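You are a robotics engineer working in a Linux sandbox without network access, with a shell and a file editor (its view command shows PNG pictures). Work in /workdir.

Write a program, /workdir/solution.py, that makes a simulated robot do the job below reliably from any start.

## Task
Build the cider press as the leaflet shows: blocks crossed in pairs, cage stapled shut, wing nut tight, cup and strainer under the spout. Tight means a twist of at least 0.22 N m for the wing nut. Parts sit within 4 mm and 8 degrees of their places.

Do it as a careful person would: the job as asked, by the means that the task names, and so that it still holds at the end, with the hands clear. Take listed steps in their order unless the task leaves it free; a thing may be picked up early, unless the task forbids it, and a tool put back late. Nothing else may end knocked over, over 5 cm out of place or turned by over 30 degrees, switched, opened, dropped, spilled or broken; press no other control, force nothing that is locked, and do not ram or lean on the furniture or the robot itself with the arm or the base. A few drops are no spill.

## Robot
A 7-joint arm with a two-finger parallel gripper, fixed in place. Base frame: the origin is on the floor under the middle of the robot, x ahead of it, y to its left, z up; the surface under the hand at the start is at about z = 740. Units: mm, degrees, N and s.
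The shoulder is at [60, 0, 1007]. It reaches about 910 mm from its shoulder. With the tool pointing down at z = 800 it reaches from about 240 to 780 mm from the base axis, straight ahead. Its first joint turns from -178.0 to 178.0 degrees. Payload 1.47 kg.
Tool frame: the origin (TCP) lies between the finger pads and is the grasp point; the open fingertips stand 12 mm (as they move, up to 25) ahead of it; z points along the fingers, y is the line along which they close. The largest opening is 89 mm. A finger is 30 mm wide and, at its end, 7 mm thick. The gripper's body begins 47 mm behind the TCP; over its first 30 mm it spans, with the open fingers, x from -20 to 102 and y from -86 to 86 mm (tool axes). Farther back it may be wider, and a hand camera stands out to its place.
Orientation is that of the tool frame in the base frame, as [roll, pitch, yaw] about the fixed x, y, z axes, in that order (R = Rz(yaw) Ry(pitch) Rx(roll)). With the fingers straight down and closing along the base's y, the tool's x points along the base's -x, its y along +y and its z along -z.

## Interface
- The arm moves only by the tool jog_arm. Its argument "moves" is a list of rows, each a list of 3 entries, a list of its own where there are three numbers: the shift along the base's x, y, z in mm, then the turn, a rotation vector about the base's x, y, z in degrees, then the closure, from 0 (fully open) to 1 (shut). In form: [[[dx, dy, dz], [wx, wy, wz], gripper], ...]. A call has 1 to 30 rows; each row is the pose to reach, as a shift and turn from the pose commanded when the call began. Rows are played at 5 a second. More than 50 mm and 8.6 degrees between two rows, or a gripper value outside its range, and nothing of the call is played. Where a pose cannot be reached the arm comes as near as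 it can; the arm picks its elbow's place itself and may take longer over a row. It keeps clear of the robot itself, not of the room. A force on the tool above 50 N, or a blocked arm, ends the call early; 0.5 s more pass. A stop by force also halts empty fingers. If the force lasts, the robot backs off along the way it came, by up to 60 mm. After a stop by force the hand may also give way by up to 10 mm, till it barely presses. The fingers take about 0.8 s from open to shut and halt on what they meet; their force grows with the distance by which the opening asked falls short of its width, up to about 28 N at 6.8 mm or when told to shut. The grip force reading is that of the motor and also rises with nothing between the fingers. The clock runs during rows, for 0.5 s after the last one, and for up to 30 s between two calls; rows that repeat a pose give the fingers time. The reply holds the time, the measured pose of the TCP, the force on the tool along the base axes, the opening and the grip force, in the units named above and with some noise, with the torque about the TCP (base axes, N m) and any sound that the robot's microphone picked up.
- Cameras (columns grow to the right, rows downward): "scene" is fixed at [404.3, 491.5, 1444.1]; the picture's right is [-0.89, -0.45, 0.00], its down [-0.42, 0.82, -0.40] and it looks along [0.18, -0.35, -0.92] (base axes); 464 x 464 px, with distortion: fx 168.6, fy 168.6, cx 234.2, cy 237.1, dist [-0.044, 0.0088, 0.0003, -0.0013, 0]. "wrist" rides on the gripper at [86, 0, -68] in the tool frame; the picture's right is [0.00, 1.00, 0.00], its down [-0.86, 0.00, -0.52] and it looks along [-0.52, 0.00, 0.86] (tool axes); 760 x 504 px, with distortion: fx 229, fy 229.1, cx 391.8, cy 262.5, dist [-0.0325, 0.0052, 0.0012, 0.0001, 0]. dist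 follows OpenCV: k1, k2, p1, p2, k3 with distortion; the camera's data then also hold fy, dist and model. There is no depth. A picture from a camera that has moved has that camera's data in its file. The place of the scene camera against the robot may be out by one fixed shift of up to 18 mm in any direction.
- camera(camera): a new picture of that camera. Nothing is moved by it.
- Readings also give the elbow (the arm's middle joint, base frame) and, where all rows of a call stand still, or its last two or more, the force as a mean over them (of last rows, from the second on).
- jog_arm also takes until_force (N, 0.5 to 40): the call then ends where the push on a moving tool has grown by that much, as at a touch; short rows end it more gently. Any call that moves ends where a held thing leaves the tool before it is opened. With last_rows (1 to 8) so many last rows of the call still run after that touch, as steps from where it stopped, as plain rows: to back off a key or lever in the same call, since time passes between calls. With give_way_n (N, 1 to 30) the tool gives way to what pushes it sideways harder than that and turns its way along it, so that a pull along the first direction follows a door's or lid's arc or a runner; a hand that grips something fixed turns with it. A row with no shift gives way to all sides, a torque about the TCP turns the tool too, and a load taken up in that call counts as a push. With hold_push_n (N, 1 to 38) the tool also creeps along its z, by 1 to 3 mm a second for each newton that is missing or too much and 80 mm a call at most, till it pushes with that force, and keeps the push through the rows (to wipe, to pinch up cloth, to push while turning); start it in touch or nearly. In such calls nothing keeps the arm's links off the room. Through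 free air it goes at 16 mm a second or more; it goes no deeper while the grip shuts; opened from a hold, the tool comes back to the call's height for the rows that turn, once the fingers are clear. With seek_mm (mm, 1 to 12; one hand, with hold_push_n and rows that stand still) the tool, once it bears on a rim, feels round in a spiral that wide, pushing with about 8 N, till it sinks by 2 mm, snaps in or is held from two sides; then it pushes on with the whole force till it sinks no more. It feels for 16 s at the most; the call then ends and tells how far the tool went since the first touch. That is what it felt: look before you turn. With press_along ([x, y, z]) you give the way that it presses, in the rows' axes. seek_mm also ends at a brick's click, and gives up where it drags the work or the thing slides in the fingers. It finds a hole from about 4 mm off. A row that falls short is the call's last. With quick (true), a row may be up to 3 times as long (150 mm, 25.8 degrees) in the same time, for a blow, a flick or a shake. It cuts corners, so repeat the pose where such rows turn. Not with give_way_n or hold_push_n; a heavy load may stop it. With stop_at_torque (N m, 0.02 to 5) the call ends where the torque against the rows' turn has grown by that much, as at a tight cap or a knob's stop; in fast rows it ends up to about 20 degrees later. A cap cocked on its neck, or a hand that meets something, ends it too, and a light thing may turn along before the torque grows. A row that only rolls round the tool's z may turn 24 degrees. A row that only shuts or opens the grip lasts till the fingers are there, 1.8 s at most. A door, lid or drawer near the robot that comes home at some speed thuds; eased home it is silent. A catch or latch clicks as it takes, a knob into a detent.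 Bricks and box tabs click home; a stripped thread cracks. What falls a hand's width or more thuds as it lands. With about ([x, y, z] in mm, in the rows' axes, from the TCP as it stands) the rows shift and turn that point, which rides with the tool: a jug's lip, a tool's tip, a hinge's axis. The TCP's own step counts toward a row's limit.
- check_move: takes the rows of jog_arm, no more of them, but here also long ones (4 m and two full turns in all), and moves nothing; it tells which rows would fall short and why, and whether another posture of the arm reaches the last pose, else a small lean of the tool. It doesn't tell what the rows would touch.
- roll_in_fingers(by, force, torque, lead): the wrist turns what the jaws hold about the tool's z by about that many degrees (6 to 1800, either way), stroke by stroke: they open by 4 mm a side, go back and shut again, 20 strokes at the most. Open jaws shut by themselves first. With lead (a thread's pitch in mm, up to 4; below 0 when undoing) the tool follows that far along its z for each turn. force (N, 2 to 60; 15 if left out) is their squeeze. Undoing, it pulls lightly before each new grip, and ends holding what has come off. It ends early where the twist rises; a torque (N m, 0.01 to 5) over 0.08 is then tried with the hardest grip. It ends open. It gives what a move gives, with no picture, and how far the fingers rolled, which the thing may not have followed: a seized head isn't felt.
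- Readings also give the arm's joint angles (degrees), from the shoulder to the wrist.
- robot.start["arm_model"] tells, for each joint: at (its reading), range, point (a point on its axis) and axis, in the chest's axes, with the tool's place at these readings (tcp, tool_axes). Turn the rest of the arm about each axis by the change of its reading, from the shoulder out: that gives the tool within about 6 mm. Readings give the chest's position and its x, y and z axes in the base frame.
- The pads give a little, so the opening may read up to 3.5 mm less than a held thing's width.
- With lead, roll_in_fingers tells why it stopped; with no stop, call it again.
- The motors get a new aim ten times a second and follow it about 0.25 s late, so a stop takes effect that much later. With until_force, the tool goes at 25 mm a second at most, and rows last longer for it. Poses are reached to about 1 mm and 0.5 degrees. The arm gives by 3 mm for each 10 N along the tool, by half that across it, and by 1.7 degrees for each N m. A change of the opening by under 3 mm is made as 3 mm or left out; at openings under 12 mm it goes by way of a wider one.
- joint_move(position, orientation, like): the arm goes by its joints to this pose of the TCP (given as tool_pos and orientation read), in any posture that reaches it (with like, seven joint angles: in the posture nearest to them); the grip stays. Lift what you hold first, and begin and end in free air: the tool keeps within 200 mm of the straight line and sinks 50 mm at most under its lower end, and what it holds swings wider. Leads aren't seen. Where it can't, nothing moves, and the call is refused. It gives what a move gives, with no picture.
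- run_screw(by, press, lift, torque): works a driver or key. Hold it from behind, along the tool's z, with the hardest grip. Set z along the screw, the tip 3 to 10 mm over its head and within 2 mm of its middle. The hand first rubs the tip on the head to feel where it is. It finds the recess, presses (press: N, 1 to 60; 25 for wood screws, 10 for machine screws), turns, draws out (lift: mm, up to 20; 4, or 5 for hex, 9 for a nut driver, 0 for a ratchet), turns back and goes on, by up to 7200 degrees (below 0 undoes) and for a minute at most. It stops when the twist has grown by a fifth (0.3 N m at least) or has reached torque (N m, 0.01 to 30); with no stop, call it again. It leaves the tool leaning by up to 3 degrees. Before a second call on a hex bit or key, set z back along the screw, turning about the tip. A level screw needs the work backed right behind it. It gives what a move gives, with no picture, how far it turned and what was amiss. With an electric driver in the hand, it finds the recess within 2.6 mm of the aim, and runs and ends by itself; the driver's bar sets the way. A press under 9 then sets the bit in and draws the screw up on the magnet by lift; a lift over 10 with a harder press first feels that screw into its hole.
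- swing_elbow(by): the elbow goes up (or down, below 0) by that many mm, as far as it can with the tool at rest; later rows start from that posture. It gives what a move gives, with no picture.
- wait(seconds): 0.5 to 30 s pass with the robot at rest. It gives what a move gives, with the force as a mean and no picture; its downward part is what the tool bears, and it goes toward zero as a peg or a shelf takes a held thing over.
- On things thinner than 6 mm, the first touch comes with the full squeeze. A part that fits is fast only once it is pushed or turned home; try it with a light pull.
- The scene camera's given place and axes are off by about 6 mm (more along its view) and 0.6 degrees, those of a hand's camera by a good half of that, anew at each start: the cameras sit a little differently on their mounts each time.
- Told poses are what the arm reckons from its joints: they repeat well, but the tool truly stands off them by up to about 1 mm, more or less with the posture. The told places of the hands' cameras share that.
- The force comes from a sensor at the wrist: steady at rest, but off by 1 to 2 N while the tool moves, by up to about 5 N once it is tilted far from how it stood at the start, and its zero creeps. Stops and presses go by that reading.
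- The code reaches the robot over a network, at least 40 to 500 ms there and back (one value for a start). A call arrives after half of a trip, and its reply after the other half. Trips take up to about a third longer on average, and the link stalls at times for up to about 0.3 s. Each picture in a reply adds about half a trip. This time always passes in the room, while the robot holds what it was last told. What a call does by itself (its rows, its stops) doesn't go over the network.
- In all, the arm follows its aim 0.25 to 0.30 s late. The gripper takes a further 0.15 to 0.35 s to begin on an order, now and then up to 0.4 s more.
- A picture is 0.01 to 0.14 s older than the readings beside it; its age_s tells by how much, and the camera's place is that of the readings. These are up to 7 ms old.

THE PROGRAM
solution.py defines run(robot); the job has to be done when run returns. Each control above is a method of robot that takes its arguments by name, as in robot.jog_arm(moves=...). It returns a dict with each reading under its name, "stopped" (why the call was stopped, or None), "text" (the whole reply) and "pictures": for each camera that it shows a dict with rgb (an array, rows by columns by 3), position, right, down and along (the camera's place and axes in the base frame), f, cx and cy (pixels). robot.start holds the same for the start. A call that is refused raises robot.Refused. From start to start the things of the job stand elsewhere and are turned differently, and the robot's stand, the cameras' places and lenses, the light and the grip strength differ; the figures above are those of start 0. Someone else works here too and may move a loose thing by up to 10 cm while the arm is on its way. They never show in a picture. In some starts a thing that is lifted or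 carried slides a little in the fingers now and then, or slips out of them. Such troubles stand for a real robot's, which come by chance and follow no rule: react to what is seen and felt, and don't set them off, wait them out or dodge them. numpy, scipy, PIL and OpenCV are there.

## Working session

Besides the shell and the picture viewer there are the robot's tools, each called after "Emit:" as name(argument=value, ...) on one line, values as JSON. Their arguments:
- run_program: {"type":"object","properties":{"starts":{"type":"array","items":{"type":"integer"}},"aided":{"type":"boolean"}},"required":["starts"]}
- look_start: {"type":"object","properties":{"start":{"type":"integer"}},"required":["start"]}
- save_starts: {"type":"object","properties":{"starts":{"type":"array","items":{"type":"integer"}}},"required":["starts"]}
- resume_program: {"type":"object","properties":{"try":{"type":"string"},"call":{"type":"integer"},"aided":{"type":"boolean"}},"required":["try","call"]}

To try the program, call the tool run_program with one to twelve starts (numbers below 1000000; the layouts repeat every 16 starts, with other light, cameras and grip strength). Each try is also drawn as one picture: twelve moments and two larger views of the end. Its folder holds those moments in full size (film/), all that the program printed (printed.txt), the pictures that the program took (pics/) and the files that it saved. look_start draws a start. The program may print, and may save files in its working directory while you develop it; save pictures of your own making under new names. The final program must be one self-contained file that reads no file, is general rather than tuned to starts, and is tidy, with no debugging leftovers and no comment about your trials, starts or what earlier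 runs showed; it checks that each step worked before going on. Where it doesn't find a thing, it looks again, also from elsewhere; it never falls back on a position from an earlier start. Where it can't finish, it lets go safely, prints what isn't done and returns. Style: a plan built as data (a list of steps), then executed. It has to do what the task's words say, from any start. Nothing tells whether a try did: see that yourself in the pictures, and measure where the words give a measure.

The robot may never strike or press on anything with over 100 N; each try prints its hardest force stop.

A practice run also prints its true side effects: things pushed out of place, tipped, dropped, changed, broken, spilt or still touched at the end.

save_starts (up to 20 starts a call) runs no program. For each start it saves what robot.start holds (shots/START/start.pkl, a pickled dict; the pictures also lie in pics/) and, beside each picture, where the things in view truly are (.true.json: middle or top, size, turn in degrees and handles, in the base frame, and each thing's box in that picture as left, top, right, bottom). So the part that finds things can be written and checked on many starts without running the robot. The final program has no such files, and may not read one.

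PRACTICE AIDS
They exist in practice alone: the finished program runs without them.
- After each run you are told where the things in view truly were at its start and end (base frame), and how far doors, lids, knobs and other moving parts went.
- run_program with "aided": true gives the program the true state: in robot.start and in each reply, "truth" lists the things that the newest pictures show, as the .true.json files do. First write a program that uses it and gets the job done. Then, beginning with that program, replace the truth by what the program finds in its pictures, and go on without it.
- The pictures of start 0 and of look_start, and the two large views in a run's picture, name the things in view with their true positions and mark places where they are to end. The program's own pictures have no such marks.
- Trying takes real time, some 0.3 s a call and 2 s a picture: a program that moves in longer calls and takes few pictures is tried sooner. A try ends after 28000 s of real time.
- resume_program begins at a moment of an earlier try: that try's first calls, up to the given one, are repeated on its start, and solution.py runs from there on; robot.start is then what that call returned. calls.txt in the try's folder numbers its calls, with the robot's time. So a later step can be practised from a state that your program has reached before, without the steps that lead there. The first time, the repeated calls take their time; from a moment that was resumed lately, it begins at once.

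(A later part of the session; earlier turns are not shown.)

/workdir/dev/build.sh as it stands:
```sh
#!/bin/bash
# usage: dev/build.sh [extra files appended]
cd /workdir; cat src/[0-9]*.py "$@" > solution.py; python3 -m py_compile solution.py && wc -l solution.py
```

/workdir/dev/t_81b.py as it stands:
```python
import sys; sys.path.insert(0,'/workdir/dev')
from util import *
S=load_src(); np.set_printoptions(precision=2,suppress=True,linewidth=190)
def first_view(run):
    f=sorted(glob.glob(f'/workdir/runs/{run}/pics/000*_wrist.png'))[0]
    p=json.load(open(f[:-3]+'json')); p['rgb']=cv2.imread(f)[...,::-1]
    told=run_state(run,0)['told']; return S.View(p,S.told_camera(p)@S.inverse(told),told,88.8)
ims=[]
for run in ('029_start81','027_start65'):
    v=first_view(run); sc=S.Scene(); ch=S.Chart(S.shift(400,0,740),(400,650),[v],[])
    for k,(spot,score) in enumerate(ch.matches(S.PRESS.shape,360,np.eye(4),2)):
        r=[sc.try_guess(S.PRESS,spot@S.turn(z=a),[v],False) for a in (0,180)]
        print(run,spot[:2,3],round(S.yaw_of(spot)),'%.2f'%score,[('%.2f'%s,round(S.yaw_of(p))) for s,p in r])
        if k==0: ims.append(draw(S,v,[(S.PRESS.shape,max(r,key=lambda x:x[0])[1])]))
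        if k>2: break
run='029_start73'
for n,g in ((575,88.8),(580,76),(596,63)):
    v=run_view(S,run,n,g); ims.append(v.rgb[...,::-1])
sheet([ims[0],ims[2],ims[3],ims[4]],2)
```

```bash
cd /workdir && timeout 300 python3 dev/t_81b.py; cat src/40_arm.py
```

```text
029_start81 [406. -56.] -90 0.53 [('0.53', -90), ('0.00', 90)]
027_start65 [408. -62.] -90 0.73 [('0.88', -90), ('0.00', 90)]


# ------------------------------------------------------------------- the arm

class Setback(Exception):
    """A try went wrong in a way that another try may mend."""


class Slip(Setback):
    """What the fingers held has left them."""


def pose_of(reading):
    pose = shift(*reading["tool_pos"])
    pose[:3, :3] = Rotation.from_euler("xyz", reading["orientation"], degrees=True).as_matrix()
    return pose


class Joints:
    """The arm's kinematics, for many postures at a time."""

    def __init__(self, start):
        model = start["arm_model"]
        chest = shift(*start["chest position"])
        chest[:3, :3] = Rotation.from_matrix(np.array(start["chest axes"], float).T).as_matrix()
        self.at, self.limits = np.array(model["at"], float), np.array(model["range"], float)
        self.points, self.axes = apply(chest, model["point"]), unit(np.array(model["axis"]) @ chest[:3, :3].T)
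        self.tool = shift(*model["tcp"])
        self.tool[:3, :3] = Rotation.from_matrix(np.array(model["tool_axes"], float).T).as_matrix()
        self.tool = chest @ self.tool
        self.shoulder = self.points[0]

    def forward(self, angles):
        """The tool's poses, and a point on and the direction of each joint's axis."""
        chain = np.tile(np.eye(4), (len(angles), 1, 1))
        points, axes = np.zeros((2, len(angles), 7, 3))
        for joint, (point, axis) in enumerate(zip(self.points, self.axes)):
            points[:, joint] = chain[:, :3, :3] @ point + chain[:, :3, 3]
            axes[:, joint] = chain[:, :3, :3] @ axis
            link = np.tile(np.eye(4), (len(angles), 1, 1))
            link[:, :3, :3] = Rotation.from_rotvec(np.outer(angles[:, joint] - self.at[joint], axis),
                                                   degrees=True).as_matrix()
            link[:, :3, 3] = point - link[:, :3, :3] @ point
            chain = chain @ link
        return chain @ self.tool, points, axes

    def solve(self, poses, near=None):
        """Postures for these poses, with the elbow up or near given ones, and which of them reach."""
        poses = np.asarray(poses)
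        out = poses[:, :3, 3] - self.shoulder
        heading = np.degrees(np.arctan2(out[:, 1], out[:, 0]))
        angles = np.tile([0.0, 15, 0, 100, 0, 65, 0], (len(poses), 1))
        angles[:, 0] = heading
        angles[:, 6] = wrap(heading - np.degrees(np.arctan2(-poses[:, 0, 1], poses[:, 1, 1])) - 180)
        if near is not None:
            angles = np.array(near, float)
        low, high = self.limits[:, 0] + 4, self.limits[:, 1] - 4
        low[3], low[6], high[6] = 34.0, -400.0, 400.0
        freedom = np.array([1, 1, 0.04, 1, 1, 1, 1])
        for _ in range(30):
            tools, points, axes = self.forward(angles)
            spin = Rotation.from_matrix(poses[:, :3, :3] @ tools[:, :3, :3].transpose(0, 2, 1)).as_rotvec()
            miss = np.c_[poses[:, :3, 3] - tools[:, :3, 3], 300 * spin]
            if np.abs(miss).max() < 0.05:
                break
            rates = np.concatenate([np.cross(axes, tools[:, None, :3, 3] - points), 300 * axes], 2) * freedom[:, None]
            pull = np.linalg.solve(rates.transpose(0, 2, 1) @ rates + 30 * np.eye(6), miss[..., None])
            step = np.degrees((rates @ pull)[..., 0]) * freedom
            angles = np.clip(angles + step * np.minimum(1, 25 / (np.abs(step).max(1, keepdims=True) + 1e-9)), low, high)
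        if near is None:
            angles[:, 6] = wrap(angles[:, 6])
        return angles, (np.abs(miss).max(1) < 0.6) & (np.abs(angles[:, 6]) < self.limits[6, 1] - 10)

    @staticmethod
    def strain(angles):
        """How awkward postures are: stretched, folded, the elbow far back, the wrist far round or nearly straight."""
        def beyond(value, limit, scale):
            return (np.maximum(value - limit, 0) / scale) ** 2
        return (beyond(-angles[:, 3], -50, 10) + beyond(angles[:, 3], 160, 8) + beyond(np.abs(angles[:, 6]), 110, 40)
                + beyond(np.abs(angles[:, 4]), 35, 30) + beyond(np.abs(angles[:, 2]), 3, 10)
                + beyond(-angles[:, 1], 34, 3) * (angles[:, 0] < -12))

    def links(self, angles, swaying=False):
        """Points along forearm and wrist; the links lie within 55 mm of them.

        In a long run of rows the elbow sways, and the straighter the wrist, the farther it then goes round the tool.
        """
        _, points, axes = self.forward(angles)
        elbow, wrist, flange, tool = points[:, 3], points[:, 5], points[:, 6], axes[:, 6]
        behind, stray = wrist - 200 * axes[:, 4], np.interp(np.abs(angles[:, 5:6]), (20, 35, 60), (155, 50, 20))
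        forearm = [*np.linspace(elbow, behind, 3), *np.linspace(behind, wrist, 5)[1:],
                   *(point + side * axes[:, 3] for point in np.linspace(elbow, behind, 4) for side in (-45, 45))]
        spine = [flange - 50 * tool, flange - 110 * tool]
        for share in np.linspace(-1, 1, 7) if swaying else (0,):
            sway = Rotation.from_rotvec(share * 35 * unit(wrist - self.shoulder), degrees=True)
            spin = Rotation.from_rotvec(share * stray * tool, degrees=True)
            middle, aside = flange + spin.apply(wrist - flange), 30 * spin.apply(axes[:, 5])
            spine += [wrist + sway.apply(point - wrist) for point in forearm]
            spine += [middle + aside, middle - aside, middle + (behind - wrist) / 3]
        return np.stack(spine, 1)


class Arm:
    """Moves the robot and takes the hand camera's pictures. Its poses are those that agree with the camera's data."""

    def __init__(self, robot):
        self.robot, self.reading, self.joints = robot, robot.start, Joints(robot.start)
        self.closure, self.aim = 0.0, pose_of(robot.start)
        self.mount = self.told_mount = inverse(self.aim) @ told_camera(robot.start["pictures"]["wrist"])
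        self.offset = np.zeros(3)       # from the tool's place as it is read to that by the last picture's data
        self.sightings = []             # the tool's axes and that offset, picture by picture
        self.least_gap = -np.inf        # while the fingers hold something they stay wider than this

    @property
    def pose(self):
        return shift(*self.offset) @ pose_of(self.reading)

    @property
    def gap(self):
        return self.reading["finger_gap"]

    @property
    def angles(self):
        return np.array(self.reading["joint angles"], float)

    @property
    def turned_over(self):
        """Whether the shoulder or the wrist has gone over to its other way of reaching a pose."""
        return abs(self.angles[2]) > 80 or abs(self.angles[4]) > 115

    @property
    def twist(self):
        """The torque against a clockwise turn of the tool, seen from above."""
        return self.reading["torque"][2]

    def view_of(self, picture):
        tool = told_camera(picture) @ inverse(self.told_mount)
        self.offset = tool[:3, 3] - self.reading["tool_pos"]
        self.sightings.append((tool[:3, :3], self.offset))
        return View(picture, tool, self.mount, self.gap)

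    def look(self):
        return self.view_of(self.robot.camera(camera="wrist")["pictures"]["wrist"])

    def centre_tool(self, views):
        """Counts the part of the offset that turns with the tool as a part of the camera's place on it."""
        rows = np.vstack([np.c_[axes, np.eye(3)] for axes, _ in self.sightings] + [0.5 * np.eye(6)[2]])
        error = np.linalg.lstsq(rows, np.append([offset for _, offset in self.sightings], 0), rcond=None)[0][:3]
        self.mount, self.told_mount = shift(*error) @ self.mount, shift(*error) @ self.told_mount
        self.offset, self.sightings = self.offset - self.pose[:3, :3] @ error, []
        for view in views:
            view.tool, view.mount = view.tool @ shift(*-error), self.mount

    def rebase(self):
        """Reckons the next moves from where the tool is, not from where it was sent."""
        self.aim = self.pose

    def arrived(self, reading, goal):
        """Takes in the reply to a move, and tells whether the tool is at its goal."""
        self.reading = reading
        there = not reading["stopped"] and apart(goal, self.pose)[0] < 8
        self.aim = goal if there else self.pose
        if self.gap < self.least_gap:
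            self.least_gap = -np.inf
            raise Slip("it slipped out of the fingers")
        return there

    def follow(self, poses, **guards):
        """Plays poses as rows. Tells whether all of them were played."""
        for first in range(0, len(poses), 30):
            batch = poses[first:first + 30]
            rows = [[*(part.tolist() for part in between(self.aim, pose)), self.closure] for pose in batch]
            if not self.arrived(self.robot.jog_arm(moves=rows, **guards), batch[-1]):
                return False
        return True

    def line(self, *goals, step=35.0, settle=1, **guards):
        """Goes straight from goal to goal, in rows of that length, and stays at the last for some rows."""
        poses = [pose for leg in zip((self.aim, *goals), goals) for pose in steps_to(*leg, step, 7.0)]
        return self.follow(poses + poses[-1:] * settle, **guards)

    def roll(self, angle, step, rise=0.0, **guards):
        """Turns the upright tool about itself, in rows of that angle. Tells whether all of them were played."""
        count = int(np.ceil(abs(angle) / step))
        return self.follow([moved(self.aim, rise * share * UP, angle * share * UP)
                            for share in np.arange(1, count + 1) / count], **guards)

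    def swing(self, pose, angles=None):
        """Goes to a pose by the joints. Tells whether it got there."""
        angles = self.joints.solve([pose])[0][0] if angles is None else angles
        orientation = Rotation.from_matrix(pose[:3, :3]).as_euler("xyz", degrees=True)
        try:
            reading = self.robot.joint_move(position=(pose[:3, 3] - self.offset).tolist(),
                                            orientation=orientation.tolist(), like=angles.tolist())
        except self.robot.Refused:
            return False
        return self.arrived(reading, pose)

    def raise_elbow(self):
        """Brings the elbow back up if it has wandered to one side."""
        if abs(self.angles[2]) > 12:
            with suppress(self.robot.Refused):
                self.arrived(self.robot.swing_elbow(by=60), self.aim)

    def open(self, gap):
        self.least_gap, self.closure = -np.inf, float(np.clip((89.6 - gap) / 90.0, 0, 1))
        self.follow([self.aim] * 2)

    def shut(self, width):
        """Shuts the jaws, and tells whether they hold something of that width."""
        self.closure = 1.0
        self.follow([self.aim] * 3)
        holding = width - 5 < self.gap < width + 4
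        self.least_gap = max(self.gap - 6, self.gap / 2) if holding else -np.inf
        return holding
```

```bash
cd /workdir && bash dev/build.sh dev/log.py && cp -r src src_030
```

```text
2386 solution.py
```

Emit:
run_program(starts=[85,86,87,88,89,90,91,92,93,94,95,96])

```text
start 85: the program ran to its end; ended at 1237 s after 638 calls; force stops 0; side effects: none; picture: runs/030_start85/film.png
truly, at the start (base frame, mm): drain disc middle [331.0, 29.0, 752.0], turned -87.0 degrees; half-moon board middle [347.0, 158.0, 753.0], turned -86.0 degrees; half-moon board middle [547.0, 174.0, 753.0], turned -90.0 degrees; press block middle [320.0, 281.0, 750.0], turned -141.0 degrees; press block middle [370.0, 372.0, 750.0], turned 13.0 degrees; press block middle [536.0, 95.0, 750.0], turned 172.0 degrees; press block middle [789.0, 85.0, 750.0], turned 28.0 degrees; press block middle [516.0, 274.0, 750.0], turned -73.0 degrees; press block middle [660.0, 368.0, 750.0], turned 107.0 degrees; cage half middle [661.0, -63.0, 787.0], turned 101.0 degrees; cage half middle [610.0, -253.0, 787.0], turned 155.0 degrees; cage staple middle [327.0, -443.0, 746.0], turned -2.0 degrees; cage staple middle [491.0, -663.0, 746.0], turned -25.0 degrees; red pressure plate middle [345.0, -540.0, 749.0], turned -115.0 degrees; thrust washer middle [455.0, -581.0, 750.0], turned -105.0 degrees; juice cup middle [518.0, -488.0, 767.0], turned -81.0 degrees
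truly, at the end (base frame, mm): half-moon board middle [461.0, -244.0, 867.0], turned -90.0 degrees; half-moon board middle [459.0, -176.0, 867.0], turned 89.0 degrees; press block middle [460.0, -238.0, 910.0], turned -180.0 degrees; press block middle [488.0, -210.0, 930.0], turned -90.0 degrees; press block middle [461.0, -182.0, 910.0], turned 1.0 degrees; press block middle [431.0, -212.0, 930.0], turned 90.0 degrees; cage half middle [460.0, -168.0, 891.0], turned 90.0 degrees; cage half middle [459.0, -251.0, 891.0], turned -90.0 degrees; cage staple middle [550.0, -210.0, 926.0], turned 90.0 degrees; cage staple middle [368.0, -209.0, 926.0], turned -90.0 degrees; red pressure plate middle [459.0, -210.0, 949.0], turned -113.0 degrees; thrust washer middle [459.0, -211.0, 960.0], turned -113.0 degrees; juice cup middle [460.0, -354.0, 783.0], turned -90.0 degrees; juice strainer middle [460.0, -342.0, 810.0], turned -10.0 degrees; wing nut middle [460.0, -210.0, 980.0], turned -177.0 degrees; washer peg middle [455.0, -581.0, 748.0], turned -105.0 degrees
the cider press is built

start 86: the program ran to its end; ended at 1065 s after 576 calls; force stops 0; side effects: none; picture: runs/030_start86/film.png
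truly, at the start (base frame, mm): drain disc middle [356.0, 100.0, 752.0], turned -17.0 degrees; half-moon board middle [490.0, 450.0, 753.0], turned 85.0 degrees; half-moon board middle [335.0, 284.0, 753.0], turned -163.0 degrees; press block middle [290.0, 434.0, 750.0], turned 75.0 degrees; press block middle [370.0, 475.0, 750.0], turned -87.0 degrees; press block middle [525.0, 326.0, 750.0], turned 165.0 degrees; press block middle [568.0, 168.0, 750.0], turned 162.0 degrees; press block middle [629.0, 470.0, 750.0], turned -82.0 degrees; press block middle [699.0, 198.0, 750.0], turned -172.0 degrees; cage half middle [628.0, 15.0, 787.0], turned -109.0 degrees; cage half middle [510.0, -352.0, 787.0], turned -90.0 degrees; cage staple middle [338.0, -449.0, 746.0], turned 124.0 degrees; cage staple middle [316.0, -692.0, 746.0], turned -132.0 degrees; red pressure plate middle [447.0, -479.0, 749.0], turned -83.0 degrees; thrust washer middle [366.0, -616.0, 750.0], turned -53.0 degrees; juice cup middle [306.0, -273.0, 767.0], turned 0.0 degrees
truly, at the end (base frame, mm): half-moon board middle [461.0, -144.0, 867.0], turned -90.0 degrees; press block middle [461.0, -82.0, 910.0], turned 179.0 degrees; press block middle [461.0, -138.0, 910.0], turned 180.0 degrees; press block middle [489.0, -110.0, 930.0], turned 89.0 degrees; press block middle [432.0, -110.0, 930.0], turned 90.0 degrees; cage half middle [461.0, -69.0, 891.0], turned 90.0 degrees; cage half middle [461.0, -152.0, 891.0], turned -90.0 degrees; cage staple middle [552.0, -110.0, 926.0], turned -91.0 degrees; cage staple middle [370.0, -110.0, 926.0], turned -90.0 degrees; red pressure plate middle [461.0, -110.0, 949.0], turned -83.0 degrees; thrust washer middle [461.0, -111.0,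 960.0], turned -58.0 degrees; juice cup middle [460.0, -254.0, 783.0], turned -90.0 degrees; juice strainer middle [461.0, -242.0, 810.0], turned -14.0 degrees; wing nut middle [460.0, -110.0, 980.0], turned -125.0 degrees; staple holder middle [580.0, -520.0, 756.0], turned -90.0 degrees
the cider press is built

start 87: the program ran to its end; ended at 1322 s after 720 calls; force stops 0; side effects: none; picture: runs/030_start87/film.png
truly, at the start (base frame, mm): drain disc middle [266.0, 214.0, 752.0], turned 120.0 degrees; half-moon board middle [312.0, 388.0, 753.0], turned -74.0 degrees; half-moon board middle [730.0, 509.0, 753.0], turned 49.0 degrees; press block middle [462.0, 346.0, 750.0], turned -11.0 degrees; press block middle [223.0, 504.0, 750.0], turned -90.0 degrees; press block middle [441.0, 209.0, 750.0], turned -3.0 degrees; press block middle [301.0, 607.0, 750.0], turned -78.0 degrees; press block middle [578.0, 580.0, 750.0], turned -121.0 degrees; press block middle [702.0, 270.0, 750.0], turned 133.0 degrees; cage half middle [629.0, 83.0, 787.0], turned -10.0 degrees; cage half middle [455.0, -199.0, 787.0], turned 82.0 degrees; cage staple middle [382.0, -447.0, 746.0], turned -173.0 degrees; cage staple middle [552.0, -103.0, 746.0], turned 143.0 degrees; red pressure plate middle [412.0, -317.0, 749.0], turned -81.0 degrees; thrust washer middle [228.0, -466.0, 750.0], turned -81.0 degrees; juice cup middle [263.0, -43.0, 767.0], turned 77.0 degrees
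truly, at the end (base frame, mm): half-moon board middle [412.0, 74.0, 867.0], turned 90.0 degrees; half-moon board middle [411.0, 7.0, 867.0], turned -89.0 degrees; press block middle [410.0, 68.0, 910.0], turned -180.0 degrees; press block middle [411.0, 11.0, 910.0], turned 1.0 degrees; press block middle [438.0, 40.0, 930.0], turned -90.0 degrees; press block middle [382.0, 41.0, 930.0], turned 90.0 degrees; cage half middle [411.0, -2.0, 891.0], turned -90.0 degrees; cage half middle [411.0, 82.0, 891.0], turned 90.0 degrees; cage staple middle [320.0, 40.0, 926.0], turned 90.0 degrees; cage staple middle [502.0, 40.0, 926.0], turned 90.0 degrees; red pressure plate middle [410.0, 39.0, 949.0], turned -80.0 degrees; thrust washer middle [410.0, 39.0, 960.0], turned -81.0 degrees; juice cup middle [410.0, -104.0, 783.0], turned -89.0 degrees; juice strainer middle [410.0, -93.0, 810.0], turned -92.0 degrees; wing nut middle [410.0, 40.0, 980.0], turned -130.0 degrees; staple holder middle [530.0, -370.0, 756.0], turned -90.0 degrees
half-moon board 2: it slipped out of the fingers
half-moon board 2: it slipped out of the fingers
block 3: it slipped out of the fingers
the cider press is built

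start 88: the program ran to its end; ended at 2221 s after 924 calls; force stops 0; side effects: none; picture: runs/030_start88/film.png
truly, at the start (base frame, mm): drain disc middle [332.0, 183.0, 752.0], turned -93.0 degrees; half-moon board middle [350.0, 306.0, 753.0], turned -90.0 degrees; half-moon board middle [525.0, 257.0, 753.0], turned -94.0 degrees; press block middle [306.0, 399.0, 750.0], turned -179.0 degrees; press block middle [375.0, 492.0, 750.0], turned -105.0 degrees; press block middle [636.0, 436.0, 750.0], turned 84.0 degrees; press block middle [496.0, 476.0, 750.0], turned -45.0 degrees; press block middle [796.0, 154.0, 750.0], turned -147.0 degrees; press block middle [535.0, 380.0, 750.0], turned 178.0 degrees; cage half middle [534.0, 130.0, 787.0], turned 76.0 degrees; cage half middle [633.0, -54.0, 787.0], turned 24.0 degrees; cage staple middle [437.0, -563.0, 746.0], turned 9.0 degrees; cage staple middle [533.0, -352.0, 746.0], turned -107.0 degrees; red pressure plate middle [329.0, -409.0, 749.0], turned 97.0 degrees; thrust washer middle [313.0, -525.0, 750.0], turned -59.0 degrees; juice cup middle [342.0, -270.0, 767.0], turned 79.0 degrees
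truly, at the end (base frame, mm): half-moon board middle [461.0, -94.0, 867.0], turned -90.0 degrees; press block middle [432.0, -61.0, 930.0], turned -89.0 degrees; press block middle [460.0, -89.0, 910.0], turned 0.0 degrees; press block middle [488.0, -60.0, 930.0], turned 90.0 degrees; press block middle [461.0, -32.0, 910.0], turned -180.0 degrees; cage half middle [460.0, -18.0, 891.0], turned 90.0 degrees; cage half middle [461.0, -102.0, 891.0], turned -90.0 degrees; cage staple middle [369.0, -60.0, 926.0], turned -90.0 degrees; cage staple middle [551.0, -61.0, 926.0], turned -90.0 degrees; red pressure plate middle [461.0, -61.0, 949.0], turned -22.0 degrees; thrust washer middle [461.0, -61.0, 960.0], turned -21.0 degrees; juice cup middle [460.0, -204.0, 783.0], turned -90.0 degrees; juice strainer middle [460.0, -192.0, 810.0], turned -6.0 degrees; wing nut middle [460.0, -60.0, 980.0], turned -113.0 degrees; staple holder middle [580.0, -470.0, 756.0], turned -90.0 degrees
block 4: it slipped out of the fingers
block 4: the grip on the block failed
staple 1: it slipped out of the fingers
staple 2: the staple has slid too far in the fingers
staple 2: the staple has slid too far in the fingers
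the cider press is built

start 89: the program ran to its end; ended at 1057 s after 605 calls; force stops 0; side effects: none; picture: runs/030_start89/film.png
truly, at the start (base frame, mm): drain disc middle [353.0, 153.0, 752.0], turned 94.0 degrees; half-moon board middle [373.0, 320.0, 753.0], turned -178.0 degrees; half-moon board middle [646.0, 386.0, 753.0], turned -84.0 degrees; press block middle [478.0, 308.0, 750.0], turned 133.0 degrees; press block middle [455.0, 433.0, 750.0], turned -104.0 degrees; press block middle [730.0, 512.0, 750.0], turned 163.0 degrees; press block middle [303.0, 382.0, 750.0], turned -96.0 degrees; press block middle [469.0, 563.0, 750.0], turned 87.0 degrees; press block middle [520.0, 172.0, 750.0], turned -167.0 degrees; cage half middle [755.0, 32.0, 787.0], turned -167.0 degrees; cage half middle [593.0, -298.0, 787.0], turned -90.0 degrees; cage staple middle [375.0, -433.0, 746.0], turned 58.0 degrees; cage staple middle [434.0, -293.0, 746.0], turned 77.0 degrees; red pressure plate middle [660.0, -526.0, 749.0], turned 83.0 degrees; thrust washer middle [490.0, -399.0, 750.0], turned -122.0 degrees; juice cup middle [663.0, -187.0, 767.0], turned -10.0 degrees
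truly, at the end (base frame, mm): half-moon board middle [510.0, -44.0, 867.0], turned -90.0 degrees; press block middle [510.0, 18.0, 910.0], turned 180.0 degrees; press block middle [510.0, -38.0, 910.0], turned -180.0 degrees; press block middle [539.0, -10.0, 930.0], turned -90.0 degrees; press block middle [483.0, -10.0, 930.0], turned 90.0 degrees; cage half middle [510.0, -52.0, 891.0], turned -90.0 degrees; cage half middle [510.0, 31.0, 891.0], turned 89.0 degrees; cage staple middle [419.0, -10.0, 926.0], turned 90.0 degrees; cage staple middle [600.0, -11.0, 926.0], turned -91.0 degrees; red pressure plate middle [511.0, -10.0, 949.0], turned 53.0 degrees; thrust washer middle [511.0, -11.0, 960.0], turned -122.0 degrees; juice cup middle [510.0, -154.0, 783.0], turned -90.0 degrees; juice strainer middle [511.0, -143.0, 810.0], turned -90.0 degrees; wing nut middle [510.0, -10.0, 980.0], turned -126.0 degrees; washer peg middle [490.0, -399.0, 748.0], turned -122.0 degrees; staple holder middle [630.0, -420.0, 756.0], turned -90.0 degrees
look round: the press isn't to be seen from here
the cider press is built

start 90: the program ran to its end; ended at 1346 s after 690 calls; force stops 0; side effects: none; picture: runs/030_start90/film.png
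truly, at the start (base frame, mm): drain disc middle [278.0, 384.0, 752.0], turned -94.0 degrees; half-moon board middle [358.0, 519.0, 753.0], turned -93.0 degrees; half-moon board middle [520.0, 482.0, 753.0], turned 92.0 degrees; press block middle [316.0, 646.0, 750.0], turned -41.0 degrees; press block middle [217.0, 685.0, 750.0], turned -102.0 degrees; press block middle [240.0, 537.0, 750.0], turned 81.0 degrees; press block middle [406.0, 637.0, 750.0], turned 81.0 degrees; press block middle [572.0, 618.0, 750.0], turned -92.0 degrees; press block middle [660.0, 524.0, 750.0], turned 120.0 degrees; cage half middle [485.0, 326.0, 787.0], turned 76.0 degrees; cage half middle [602.0, 114.0, 787.0], turned -45.0 degrees; cage staple middle [368.0, -340.0, 746.0], turned -53.0 degrees; cage staple middle [515.0, -390.0, 746.0], turned 47.0 degrees; red pressure plate middle [320.0, -210.0, 749.0], turned 152.0 degrees; thrust washer middle [302.0, -317.0, 750.0], turned -93.0 degrees; juice cup middle [254.0, 113.0, 767.0], turned 179.0 degrees
truly, at the end (base frame, mm): half-moon board middle [411.0, 106.0, 867.0], turned -90.0 degrees; press block middle [410.0, 169.0, 910.0], turned -180.0 degrees; press block middle [411.0, 112.0, 910.0], turned 0.0 degrees; press block middle [439.0, 141.0, 930.0], turned -89.0 degrees; press block middle [383.0, 138.0, 930.0], turned 90.0 degrees; cage half middle [411.0, 182.0, 891.0], turned 90.0 degrees; cage half middle [411.0, 99.0, 891.0], turned -90.0 degrees; cage staple middle [502.0, 141.0, 926.0], turned 90.0 degrees; cage staple middle [320.0, 141.0, 926.0], turned 90.0 degrees; red pressure plate middle [411.0, 140.0, 949.0], turned -172.0 degrees; thrust washer middle [411.0, 139.0, 960.0], turned -63.0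 degrees; juice cup middle [410.0, -4.0, 783.0], turned -90.0 degrees; juice strainer middle [411.0, 8.0, 810.0], turned 135.0 degrees; wing nut middle [410.0, 140.0, 980.0], turned 99.0 degrees; staple holder middle [530.0, -270.0, 756.0], turned -90.0 degrees
block 5: the block isn't where it was seen
cup: the cup is off its place
cup: there is no safe grip on the cup
cup: there is no safe grip on the cup
cup: there is no safe grip on the cup
cup: there is no safe grip on the cup
cup: there is no safe grip on the cup
cup: there is no safe grip on the cup
the cider press is built

start 91: the program ran to its end; ended at 1301 s after 709 calls; force stops 0; side effects: none; picture: runs/030_start91/film.png
truly, at the start (base frame, mm): drain disc middle [364.0, 224.0, 752.0], turned 167.0 degrees; half-moon board middle [357.0, 356.0, 753.0], turned -91.0 degrees; half-moon board middle [803.0, 246.0, 753.0], turned -82.0 degrees; press block middle [296.0, 571.0, 750.0], turned 77.0 degrees; press block middle [386.0, 445.0, 750.0], turned 14.0 degrees; press block middle [383.0, 541.0, 750.0], turned -146.0 degrees; press block middle [747.0, 436.0, 750.0], turned -97.0 degrees; press block middle [504.0, 510.0, 750.0], turned -84.0 degrees; press block middle [576.0, 417.0, 750.0], turned 81.0 degrees; cage half middle [567.0, 191.0, 787.0], turned 88.0 degrees; cage half middle [664.0, 56.0, 787.0], turned -66.0 degrees; cage staple middle [309.0, -314.0, 746.0], turned 47.0 degrees; cage staple middle [453.0, -428.0, 746.0], turned -145.0 degrees; red pressure plate middle [580.0, -270.0, 749.0], turned -17.0 degrees; thrust washer middle [351.0, -479.0, 750.0], turned -101.0 degrees; juice cup middle [434.0, -313.0, 767.0], turned 134.0 degrees
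truly, at the end (base frame, mm): half-moon board middle [461.0, -43.0, 867.0], turned -90.0 degrees; press block middle [461.0, 18.0, 910.0], turned 180.0 degrees; press block middle [488.0, -10.0, 930.0], turned 90.0 degrees; press block middle [433.0, -9.0, 930.0], turned -90.0 degrees; press block middle [460.0, -38.0, 910.0], turned 0.0 degrees; cage half middle [460.0, 32.0, 891.0], turned 90.0 degrees; cage half middle [460.0, -52.0, 891.0], turned -90.0 degrees; cage staple middle [368.0, -10.0, 926.0], turned 90.0 degrees; cage staple middle [550.0, -10.0, 926.0], turned 90.0 degrees; red pressure plate middle [461.0, -11.0, 949.0], turned -23.0 degrees; thrust washer middle [460.0, -10.0, 960.0], turned -103.0 degrees; juice cup middle [460.0, -155.0, 783.0], turned -90.0 degrees; juice strainer middle [460.0, -143.0, 810.0], turned 1.0 degrees; wing nut middle [460.0, -10.0, 980.0], turned 52.0 degrees; staple holder middle [580.0, -420.0, 756.0], turned -90.0 degrees
half-moon board 1: the half-moon board isn't where it was seen
block 5: it slipped out of the fingers
staple 1: it slipped out of the fingers
the cider press is built

start 92: the program ran to its end; ended at 1181 s after 635 calls; force stops 0; side effects: none; picture: runs/030_start92/film.png
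truly, at the start (base frame, mm): drain disc middle [321.0, 447.0, 752.0], turned -47.0 degrees; half-moon board middle [183.0, 409.0, 753.0], turned 45.0 degrees; half-moon board middle [336.0, 765.0, 753.0], turned -14.0 degrees; press block middle [-3.0, 571.0, 750.0], turned 100.0 degrees; press block middle [192.0, 587.0, 750.0], turned -50.0 degrees; press block middle [259.0, 627.0, 750.0], turned -92.0 degrees; press block middle [44.0, 683.0, 750.0], turned 87.0 degrees; press block middle [507.0, 594.0, 750.0], turned -142.0 degrees; press block middle [140.0, 811.0, 750.0], turned 91.0 degrees; cage half middle [575.0, 468.0, 787.0], turned -58.0 degrees; cage half middle [654.0, 216.0, 787.0], turned -24.0 degrees; cage staple middle [700.0, -38.0, 746.0], turned -97.0 degrees; cage staple middle [640.0, 364.0, 746.0], turned -122.0 degrees; red pressure plate middle [887.0, -166.0, 749.0], turned -66.0 degrees; thrust washer middle [661.0, -141.0, 750.0], turned -48.0 degrees; juice cup middle [728.0, 95.0, 767.0], turned 119.0 degrees
truly, at the end (base frame, mm): half-moon board middle [450.0, 343.0, 867.0], turned 135.0 degrees; half-moon board middle [498.0, 294.0, 867.0], turned -45.0 degrees; press block middle [455.0, 298.0, 890.0], turned -45.0 degrees; press block middle [455.0, 338.0, 910.0], turned -135.0 degrees; press block middle [494.0, 299.0, 910.0], turned 45.0 degrees; press block middle [455.0, 299.0, 930.0], turned 135.0 degrees; press block middle [493.0, 339.0, 930.0], turned -44.0 degrees; cage half middle [504.0, 290.0, 891.0], turned -45.0 degrees; cage half middle [445.0, 348.0, 891.0], turned 136.0 degrees; cage staple middle [538.0, 384.0, 926.0], turned 135.0 degrees; cage staple middle [411.0, 254.0, 926.0], turned 136.0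 degrees; red pressure plate middle [474.0, 318.0, 949.0], turned -5.0 degrees; thrust washer middle [473.0, 318.0, 960.0], turned -47.0 degrees; juice cup middle [575.0, 217.0, 783.0], turned -45.0 degrees; juice strainer middle [567.0, 225.0, 810.0], turned -151.0 degrees; wing nut middle [474.0, 318.0, 980.0], turned 106.0 degrees
the cider press is built

start 93: the program ran to its end; ended at 3312 s after 1320 calls; force stops 0; side effects: none; picture: runs/030_start93/film.png
truly, at the start (base frame, mm): drain disc middle [250.0, 214.0, 752.0], turned 111.0 degrees; half-moon board middle [285.0, 417.0, 753.0], turned 101.0 degrees; half-moon board middle [422.0, 254.0, 753.0], turned 147.0 degrees; press block middle [264.0, 534.0, 750.0], turned 72.0 degrees; press block middle [445.0, 383.0, 750.0], turned 24.0 degrees; press block middle [415.0, 545.0, 750.0], turned -127.0 degrees; press block middle [562.0, 369.0, 750.0], turned 43.0 degrees; press block middle [655.0, 606.0, 750.0], turned -82.0 degrees; press block middle [581.0, 622.0, 750.0], turned 124.0 degrees; cage half middle [562.0, 132.0, 787.0], turned -178.0 degrees; cage half middle [499.0, -220.0, 787.0], turned -89.0 degrees; cage staple middle [268.0, -383.0, 746.0], turned -40.0 degrees; cage staple middle [531.0, -463.0, 746.0], turned 78.0 degrees; red pressure plate middle [367.0, -388.0, 749.0], turned 79.0 degrees; thrust washer middle [254.0, -463.0, 750.0], turned -119.0 degrees; juice cup middle [320.0, -174.0, 767.0], turned 148.0 degrees
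truly, at the end (base frame, mm): half-moon board middle [410.0, 5.0, 867.0], turned -90.0 degrees; press block middle [382.0, 40.0, 890.0], turned -90.0 degrees; press block middle [411.0, 13.0, 910.0], turned 180.0 degrees; press block middle [411.0, 68.0, 910.0], turned 0.0 degrees; press block middle [438.0, 39.0, 930.0], turned 90.0 degrees; press block middle [382.0, 39.0, 930.0], turned 90.0 degrees; cage half middle [411.0, -2.0, 891.0], turned -90.0 degrees; cage half middle [410.0, 81.0, 891.0], turned 90.0 degrees; cage staple middle [501.0, 40.0, 926.0], turned 90.0 degrees; cage staple middle [553.0, -371.0, 768.0], turned 90.0 degrees; red pressure plate middle [367.0, -388.0, 749.0], turned 79.0 degrees; thrust washer middle [254.0, -463.0, 750.0], turned -119.0 degrees; juice cup middle [320.0, -174.0, 767.0], turned 148.0 degrees; juice strainer middle [205.0, -273.0, 748.0], turned 91.0 degrees; wing nut middle [350.0, -548.0, 758.0], turned 93.0 degrees; washer peg middle [254.0, -463.0, 748.0], turned -119.0 degrees
block 1: it slipped out of the fingers
staple 1: the staple has slid too far in the fingers
staple 2: it slipped out of the fingers
staple 2: it slipped out of the fingers
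staple 2: it slipped out of the fingers
staple 2: the staple isn't to be found
staple 2: the staple isn't to be found
staple 2: the staple isn't to be found
staple 2: the staple isn't to be found
staple 2: the staple isn't to be found
staple 2: the staple isn't to be found
staple 2: the staple isn't to be found
staple 2: the staple isn't to be found
staple 2: the staple isn't to be found
staple 2: the staple isn't to be found
staple 2: the staple isn't to be found
staple 2: the staple isn't to be found
staple 2: the staple isn't to be found
staple 2: the staple isn't to be found
staple 2: the staple isn't to be found
staple 2: the staple isn't to be found
staple 2: the staple isn't to be found
staple 2: the staple isn't to be found
staple 2: the staple isn't to be found
staple 2: the staple isn't to be found
staple 2: the staple isn't to be found
staple 2: the staple isn't to be found
staple 2: the staple isn't to be found
staple 2: the staple isn't to be found
staple 2: the staple isn't to be found
staple 2: the staple isn't to be found
staple 2: the staple isn't to be found
staple 2: the staple isn't to be found
staple 2: the staple isn't to be found
staple 2: the staple isn't to be found
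staple 2: the staple isn't to be found
staple 2: the staple isn't to be found
staple 2: the staple isn't to be found
staple 2: the staple isn't to be found
staple 2: the staple isn't to be found
staple 2: the staple isn't to be found
not done: staple 2, pressure plate, washer, wing nut, wing nut tight, cup, strainer

start 94: the program ran to its end; ended at 1330 s after 634 calls; force stops 0; side effects: none; picture: runs/030_start94/film.png
truly, at the start (base frame, mm): drain disc middle [352.0, 159.0, 752.0], turned -81.0 degrees; half-moon board middle [286.0, 303.0, 753.0], turned -83.0 degrees; half-moon board middle [568.0, 359.0, 753.0], turned 88.0 degrees; press block middle [432.0, 305.0, 750.0], turned 72.0 degrees; press block middle [352.0, 493.0, 750.0], turned 99.0 degrees; press block middle [257.0, 419.0, 750.0], turned -150.0 degrees; press block middle [433.0, 469.0, 750.0], turned 100.0 degrees; press block middle [662.0, 112.0, 750.0], turned -9.0 degrees; press block middle [723.0, 355.0, 750.0], turned -160.0 degrees; cage half middle [600.0, -78.0, 787.0], turned 23.0 degrees; cage half middle [388.0, -312.0, 787.0], turned -79.0 degrees; cage staple middle [537.0, -542.0, 746.0], turned -2.0 degrees; cage staple middle [419.0, -638.0, 746.0], turned 161.0 degrees; red pressure plate middle [398.0, -498.0, 749.0], turned 82.0 degrees; thrust washer middle [277.0, -560.0, 750.0], turned -61.0 degrees; juice cup middle [235.0, -83.0, 767.0], turned -166.0 degrees
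truly, at the end (base frame, mm): half-moon board middle [410.0, -27.0, 867.0], turned 90.0 degrees; half-moon board middle [412.0, -95.0, 867.0], turned -90.0 degrees; press block middle [411.0, -32.0, 910.0], turned 0.0 degrees; press block middle [411.0, -89.0, 910.0], turned -180.0 degrees; press block middle [382.0, -59.0, 930.0], turned 90.0 degrees; press block middle [438.0, -60.0, 930.0], turned 90.0 degrees; cage half middle [410.0, -102.0, 891.0], turned -90.0 degrees; cage half middle [410.0, -18.0, 891.0], turned 90.0 degrees; cage staple middle [501.0, -59.0, 926.0], turned 90.0 degrees; cage staple middle [320.0, -60.0, 926.0], turned -90.0 degrees; red pressure plate middle [410.0, -61.0, 949.0], turned 81.0 degrees; thrust washer middle [409.0, -61.0, 960.0], turned -63.0 degrees; juice cup middle [410.0, -204.0, 783.0], turned -90.0 degrees; juice strainer middle [410.0, -193.0, 810.0], turned -32.0 degrees; wing nut middle [410.0, -60.0, 980.0], turned -126.0 degrees; staple holder middle [529.0, -470.0, 756.0], turned -90.0 degrees
half-moon board 2: the half-moon board isn't where it was seen
the cider press is built

start 95: the program ran to its end; ended at 1855 s after 789 calls; force stops 0; side effects: none; picture: runs/030_start95/film.png
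truly, at the start (base frame, mm): drain disc middle [463.0, 191.0, 752.0], turned 109.0 degrees; half-moon board middle [469.0, 365.0, 753.0], turned 116.0 degrees; half-moon board middle [611.0, 278.0, 753.0], turned 168.0 degrees; press block middle [363.0, 405.0, 750.0], turned -92.0 degrees; press block middle [410.0, 514.0, 750.0], turned -144.0 degrees; press block middle [298.0, 527.0, 750.0], turned 96.0 degrees; press block middle [524.0, 518.0, 750.0], turned -120.0 degrees; press block middle [639.0, 422.0, 750.0], turned -96.0 degrees; press block middle [726.0, 457.0, 750.0], turned -21.0 degrees; cage half middle [726.0, 39.0, 787.0], turned 173.0 degrees; cage half middle [600.0, -272.0, 787.0], turned -90.0 degrees; cage staple middle [459.0, -556.0, 746.0], turned 62.0 degrees; cage staple middle [673.0, -168.0, 746.0], turned -134.0 degrees; red pressure plate middle [508.0, -388.0, 749.0], turned -65.0 degrees; thrust washer middle [461.0, -489.0, 750.0], turned -106.0 degrees; juice cup middle [371.0, -188.0, 767.0], turned 123.0 degrees
truly, at the end (base frame, mm): half-moon board middle [511.0, -44.0, 867.0], turned -90.0 degrees; press block middle [511.0, 17.0, 910.0], turned -179.0 degrees; press block middle [510.0, -39.0, 910.0], turned 180.0 degrees; press block middle [482.0, -11.0, 930.0], turned -90.0 degrees; press block middle [538.0, -10.0, 930.0], turned -90.0 degrees; cage half middle [511.0, -52.0, 891.0], turned -90.0 degrees; cage half middle [511.0, 32.0, 891.0], turned 90.0 degrees; cage staple middle [421.0, -10.0, 926.0], turned -90.0 degrees; cage staple middle [602.0, -10.0, 926.0], turned -90.0 degrees; red pressure plate middle [510.0, -11.0, 949.0], turned -67.0 degrees; thrust washer middle [511.0, -11.0, 960.0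], turned -113.0 degrees; juice cup middle [509.0, -154.0, 783.0], turned -94.0 degrees; juice strainer middle [510.0, -142.0, 810.0], turned -146.0 degrees; wing nut middle [510.0, -10.0, 980.0], turned 67.0 degrees; staple holder middle [630.0, -420.0, 756.0], turned -90.0 degrees; cider press leaflet middle [834.0, -333.0, 873.0], turned -88.0 degrees
block 3: it slipped out of the fingers
staple 1: it slipped out of the fingers
staple 2: it slipped out of the fingers
staple 2: the staple isn't where it was seen
the cider press is built

start 96: the program ran to its end; ended at 1286 s after 606 calls; force stops 0; side effects: none; picture: runs/030_start96/film.png
truly, at the start (base frame, mm): drain disc middle [372.0, 309.0, 752.0], turned -131.0 degrees; half-moon board middle [335.0, 476.0, 753.0], turned -71.0 degrees; half-moon board middle [620.0, 414.0, 753.0], turned -69.0 degrees; press block middle [312.0, 597.0, 750.0], turned -106.0 degrees; press block middle [610.0, 553.0, 750.0], turned 90.0 degrees; press block middle [532.0, 255.0, 750.0], turned 117.0 degrees; press block middle [480.0, 608.0, 750.0], turned -95.0 degrees; press block middle [556.0, 605.0, 750.0], turned -100.0 degrees; press block middle [421.0, 597.0, 750.0], turned -108.0 degrees; cage half middle [671.0, 176.0, 787.0], turned -32.0 degrees; cage half middle [502.0, -143.0, 787.0], turned -77.0 degrees; cage staple middle [622.0, 20.0, 746.0], turned -90.0 degrees; cage staple middle [422.0, -407.0, 746.0], turned 127.0 degrees; red pressure plate middle [371.0, -278.0, 749.0], turned 67.0 degrees; thrust washer middle [304.0, -382.0, 750.0], turned -106.0 degrees; juice cup middle [342.0, -155.0, 767.0], turned -73.0 degrees
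truly, at the end (base frame, mm): half-moon board middle [461.0, 123.0, 867.0], turned 90.0 degrees; half-moon board middle [460.0, 56.0, 867.0], turned -90.0 degrees; press block middle [432.0, 89.0, 930.0], turned 90.0 degrees; press block middle [460.0, 62.0, 910.0], turned 180.0 degrees; press block middle [488.0, 90.0, 930.0], turned -90.0 degrees; press block middle [460.0, 118.0, 910.0], turned 180.0 degrees; cage half middle [460.0, 48.0, 891.0], turned -90.0 degrees; cage half middle [461.0, 132.0, 891.0], turned 90.0 degrees; cage staple middle [369.0, 91.0, 926.0], turned 90.0 degrees; cage staple middle [551.0, 91.0, 926.0], turned 90.0 degrees; red pressure plate middle [460.0, 89.0, 949.0], turned 67.0 degrees; thrust washer middle [460.0, 90.0, 960.0], turned -108.0 degrees; juice cup middle [460.0, -54.0, 783.0], turned -90.0 degrees; juice strainer middle [460.0, -42.0, 810.0], turned -75.0 degrees; wing nut middle [460.0, 90.0, 980.0], turned 56.0 degrees; staple holder middle [580.0, -320.0, 756.0], turned -90.0 degrees
the cider press is built
```

```bash
cd /workdir; awk '/STEP staple 2/,0' runs/030_start93/log.txt | cut -c1-170 | head -150 | tail -95
```

```text
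[463]   found staple [595.1  79.8 746. ] stance 0 up [ 0.  0. 10.] 
[463]  take staple [597.2  92.4 740. ] 170 lean -55 -> 35 skew 0 w 35 cost 5.6 
[467]    jog_arm {'until_force': 10} [599.  101.9 813.1] F [2.9 1.8 2.3] gap 56.8 
[468]    locate staple [-0.1  0.1  0.1] [ 0.  -0.  -0.5] sup 0.72
[469]    jog_arm {'until_force': 8} [599.  102.4 768.4] F [2.9 1.3 2.2] gap 56.8 
[471]   gap 36.1 of 35
[471]   route 32 [73, 78, 85, 90, 92, 92, 91, 89, 88, 96, 96]
[474]   skim True q [-50.4  24.1  10.2 116.6  56.4  21.9  88. ]
[475]    held staple [ 0.2 -0.   0.2] [-0.3  0.3  0.2] 
[476]    jog_arm {'until_force': 10} [ 531.3 -370.8  828. ] F [ 0.4  0.  -0.4] gap 36.1 
[477]    held staple [ 0.2 -0.   0.3] [-0.5  0.3  0.3] 
[479]    jog_arm {'until_force': 8} [ 531.2 -370.6  804.2] F [ 0.2  0.2 -0.4] gap 36.1 
[479]   lowered, short by [-0.   0.4  0. ] [-0.3  0.1 -0. ] offset [-0.2 -1.1  0.4]
[482]    locate staple [-1.  -0.3 -0.3] [-0.   0.   0.9] sup 0.68
[483]   placed off [-1.  -0.3 -0.3] [-0.   0.   0.8]
[483]  take staple [ 558.3 -371.8  781.1] 91 lean 0 -> 0 skew 0 w 35 cost 0.5 
[487]    jog_arm {'until_force': 10} [ 546.8 -370.5  836.1] F [0.6 0.3 0.2] gap 57.1 
[488]    locate staple [0.4 0.2 0.5] [-0.  -0.   0.2] sup 0.62
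[489]    jog_arm {'until_force': 8} [ 546.4 -370.9  799.4] F [0.1 0.8 0.4] gap 57.1 
[491]    jog_arm  [ 546.5 -371.3  836.9] F [0.5 0.5 0.4] gap 0.0 stopped in row 4: the held thing left the tool; the commanded pose is now the measured one
[491] SETBACK in grasp : it slipped out of the fingers
[491]  LOSE staple [ 546.2 -372.1  837.4] t=1028
[499]  survey
[515] SETBACK in find_again : the staple isn't to be found
[522]  survey
[538] SETBACK in find_again : the staple isn't to be found
[545]  survey
[561] SETBACK in find_again : the staple isn't to be found
[568]  survey
[584] SETBACK in find_again : the staple isn't to be found
[591]  survey
[607] SETBACK in find_again : the staple isn't to be found
[614]  survey
[630] SETBACK in find_again : the staple isn't to be found
[637]  survey
[653] SETBACK in find_again : the staple isn't to be found
[660]  survey
[676] SETBACK in find_again : the staple isn't to be found
[683]  survey
[699] SETBACK in find_again : the staple isn't to be found
[706]  survey
[722] SETBACK in find_again : the staple isn't to be found
[729]  survey
[745] SETBACK in find_again : the staple isn't to be found
[752]  survey
[768] SETBACK in find_again : the staple isn't to be found
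[775]  survey
[791] SETBACK in find_again : the staple isn't to be found
[798]  survey
[814] SETBACK in find_again : the staple isn't to be found
[821]  survey
[837] SETBACK in find_again : the staple isn't to be found
[844]  survey
[860] SETBACK in find_again : the staple isn't to be found
[867]  survey
[883] SETBACK in find_again : the staple isn't to be found
[890]  survey
[906] SETBACK in find_again : the staple isn't to be found
[913]  survey
[929] SETBACK in find_again : the staple isn't to be found
[936]  survey
[952] SETBACK in find_again : the staple isn't to be found
[959]  survey
[975] SETBACK in find_again : the staple isn't to be found
[982]  survey
[998] SETBACK in find_again : the staple isn't to be found
[1005]  survey
[1021] SETBACK in find_again : the staple isn't to be found
[1028]  survey
[1044] SETBACK in find_again : the staple isn't to be found
[1051]  survey
[1067] SETBACK in find_again : the staple isn't to be found
[1074]  survey
[1090] SETBACK in find_again : the staple isn't to be found
[1097]  survey
[1113] SETBACK in find_again : the staple isn't to be found
[1120]  survey
[1136] SETBACK in find_again : the staple isn't to be found
[1143]  survey
[1159] SETBACK in find_again : the staple isn't to be found
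[1166]  survey
[1182] SETBACK in find_again : the staple isn't to be found
[1189]  survey
[1205] SETBACK in find_again : the staple isn't to be found
[1212]  survey
[1228] SETBACK in find_again : the staple isn't to be found
[1235]  survey
[1251] SETBACK in find_again : the staple isn't to be found
[1258]  survey
[1274] SETBACK in find_again : the staple isn't to be found
[1281]  survey
[1297] SETBACK in find_again : the staple isn't to be found
[1304]  survey
[1320] SETBACK in find_again : the staple isn't to be found
[1320] END real=7017
```

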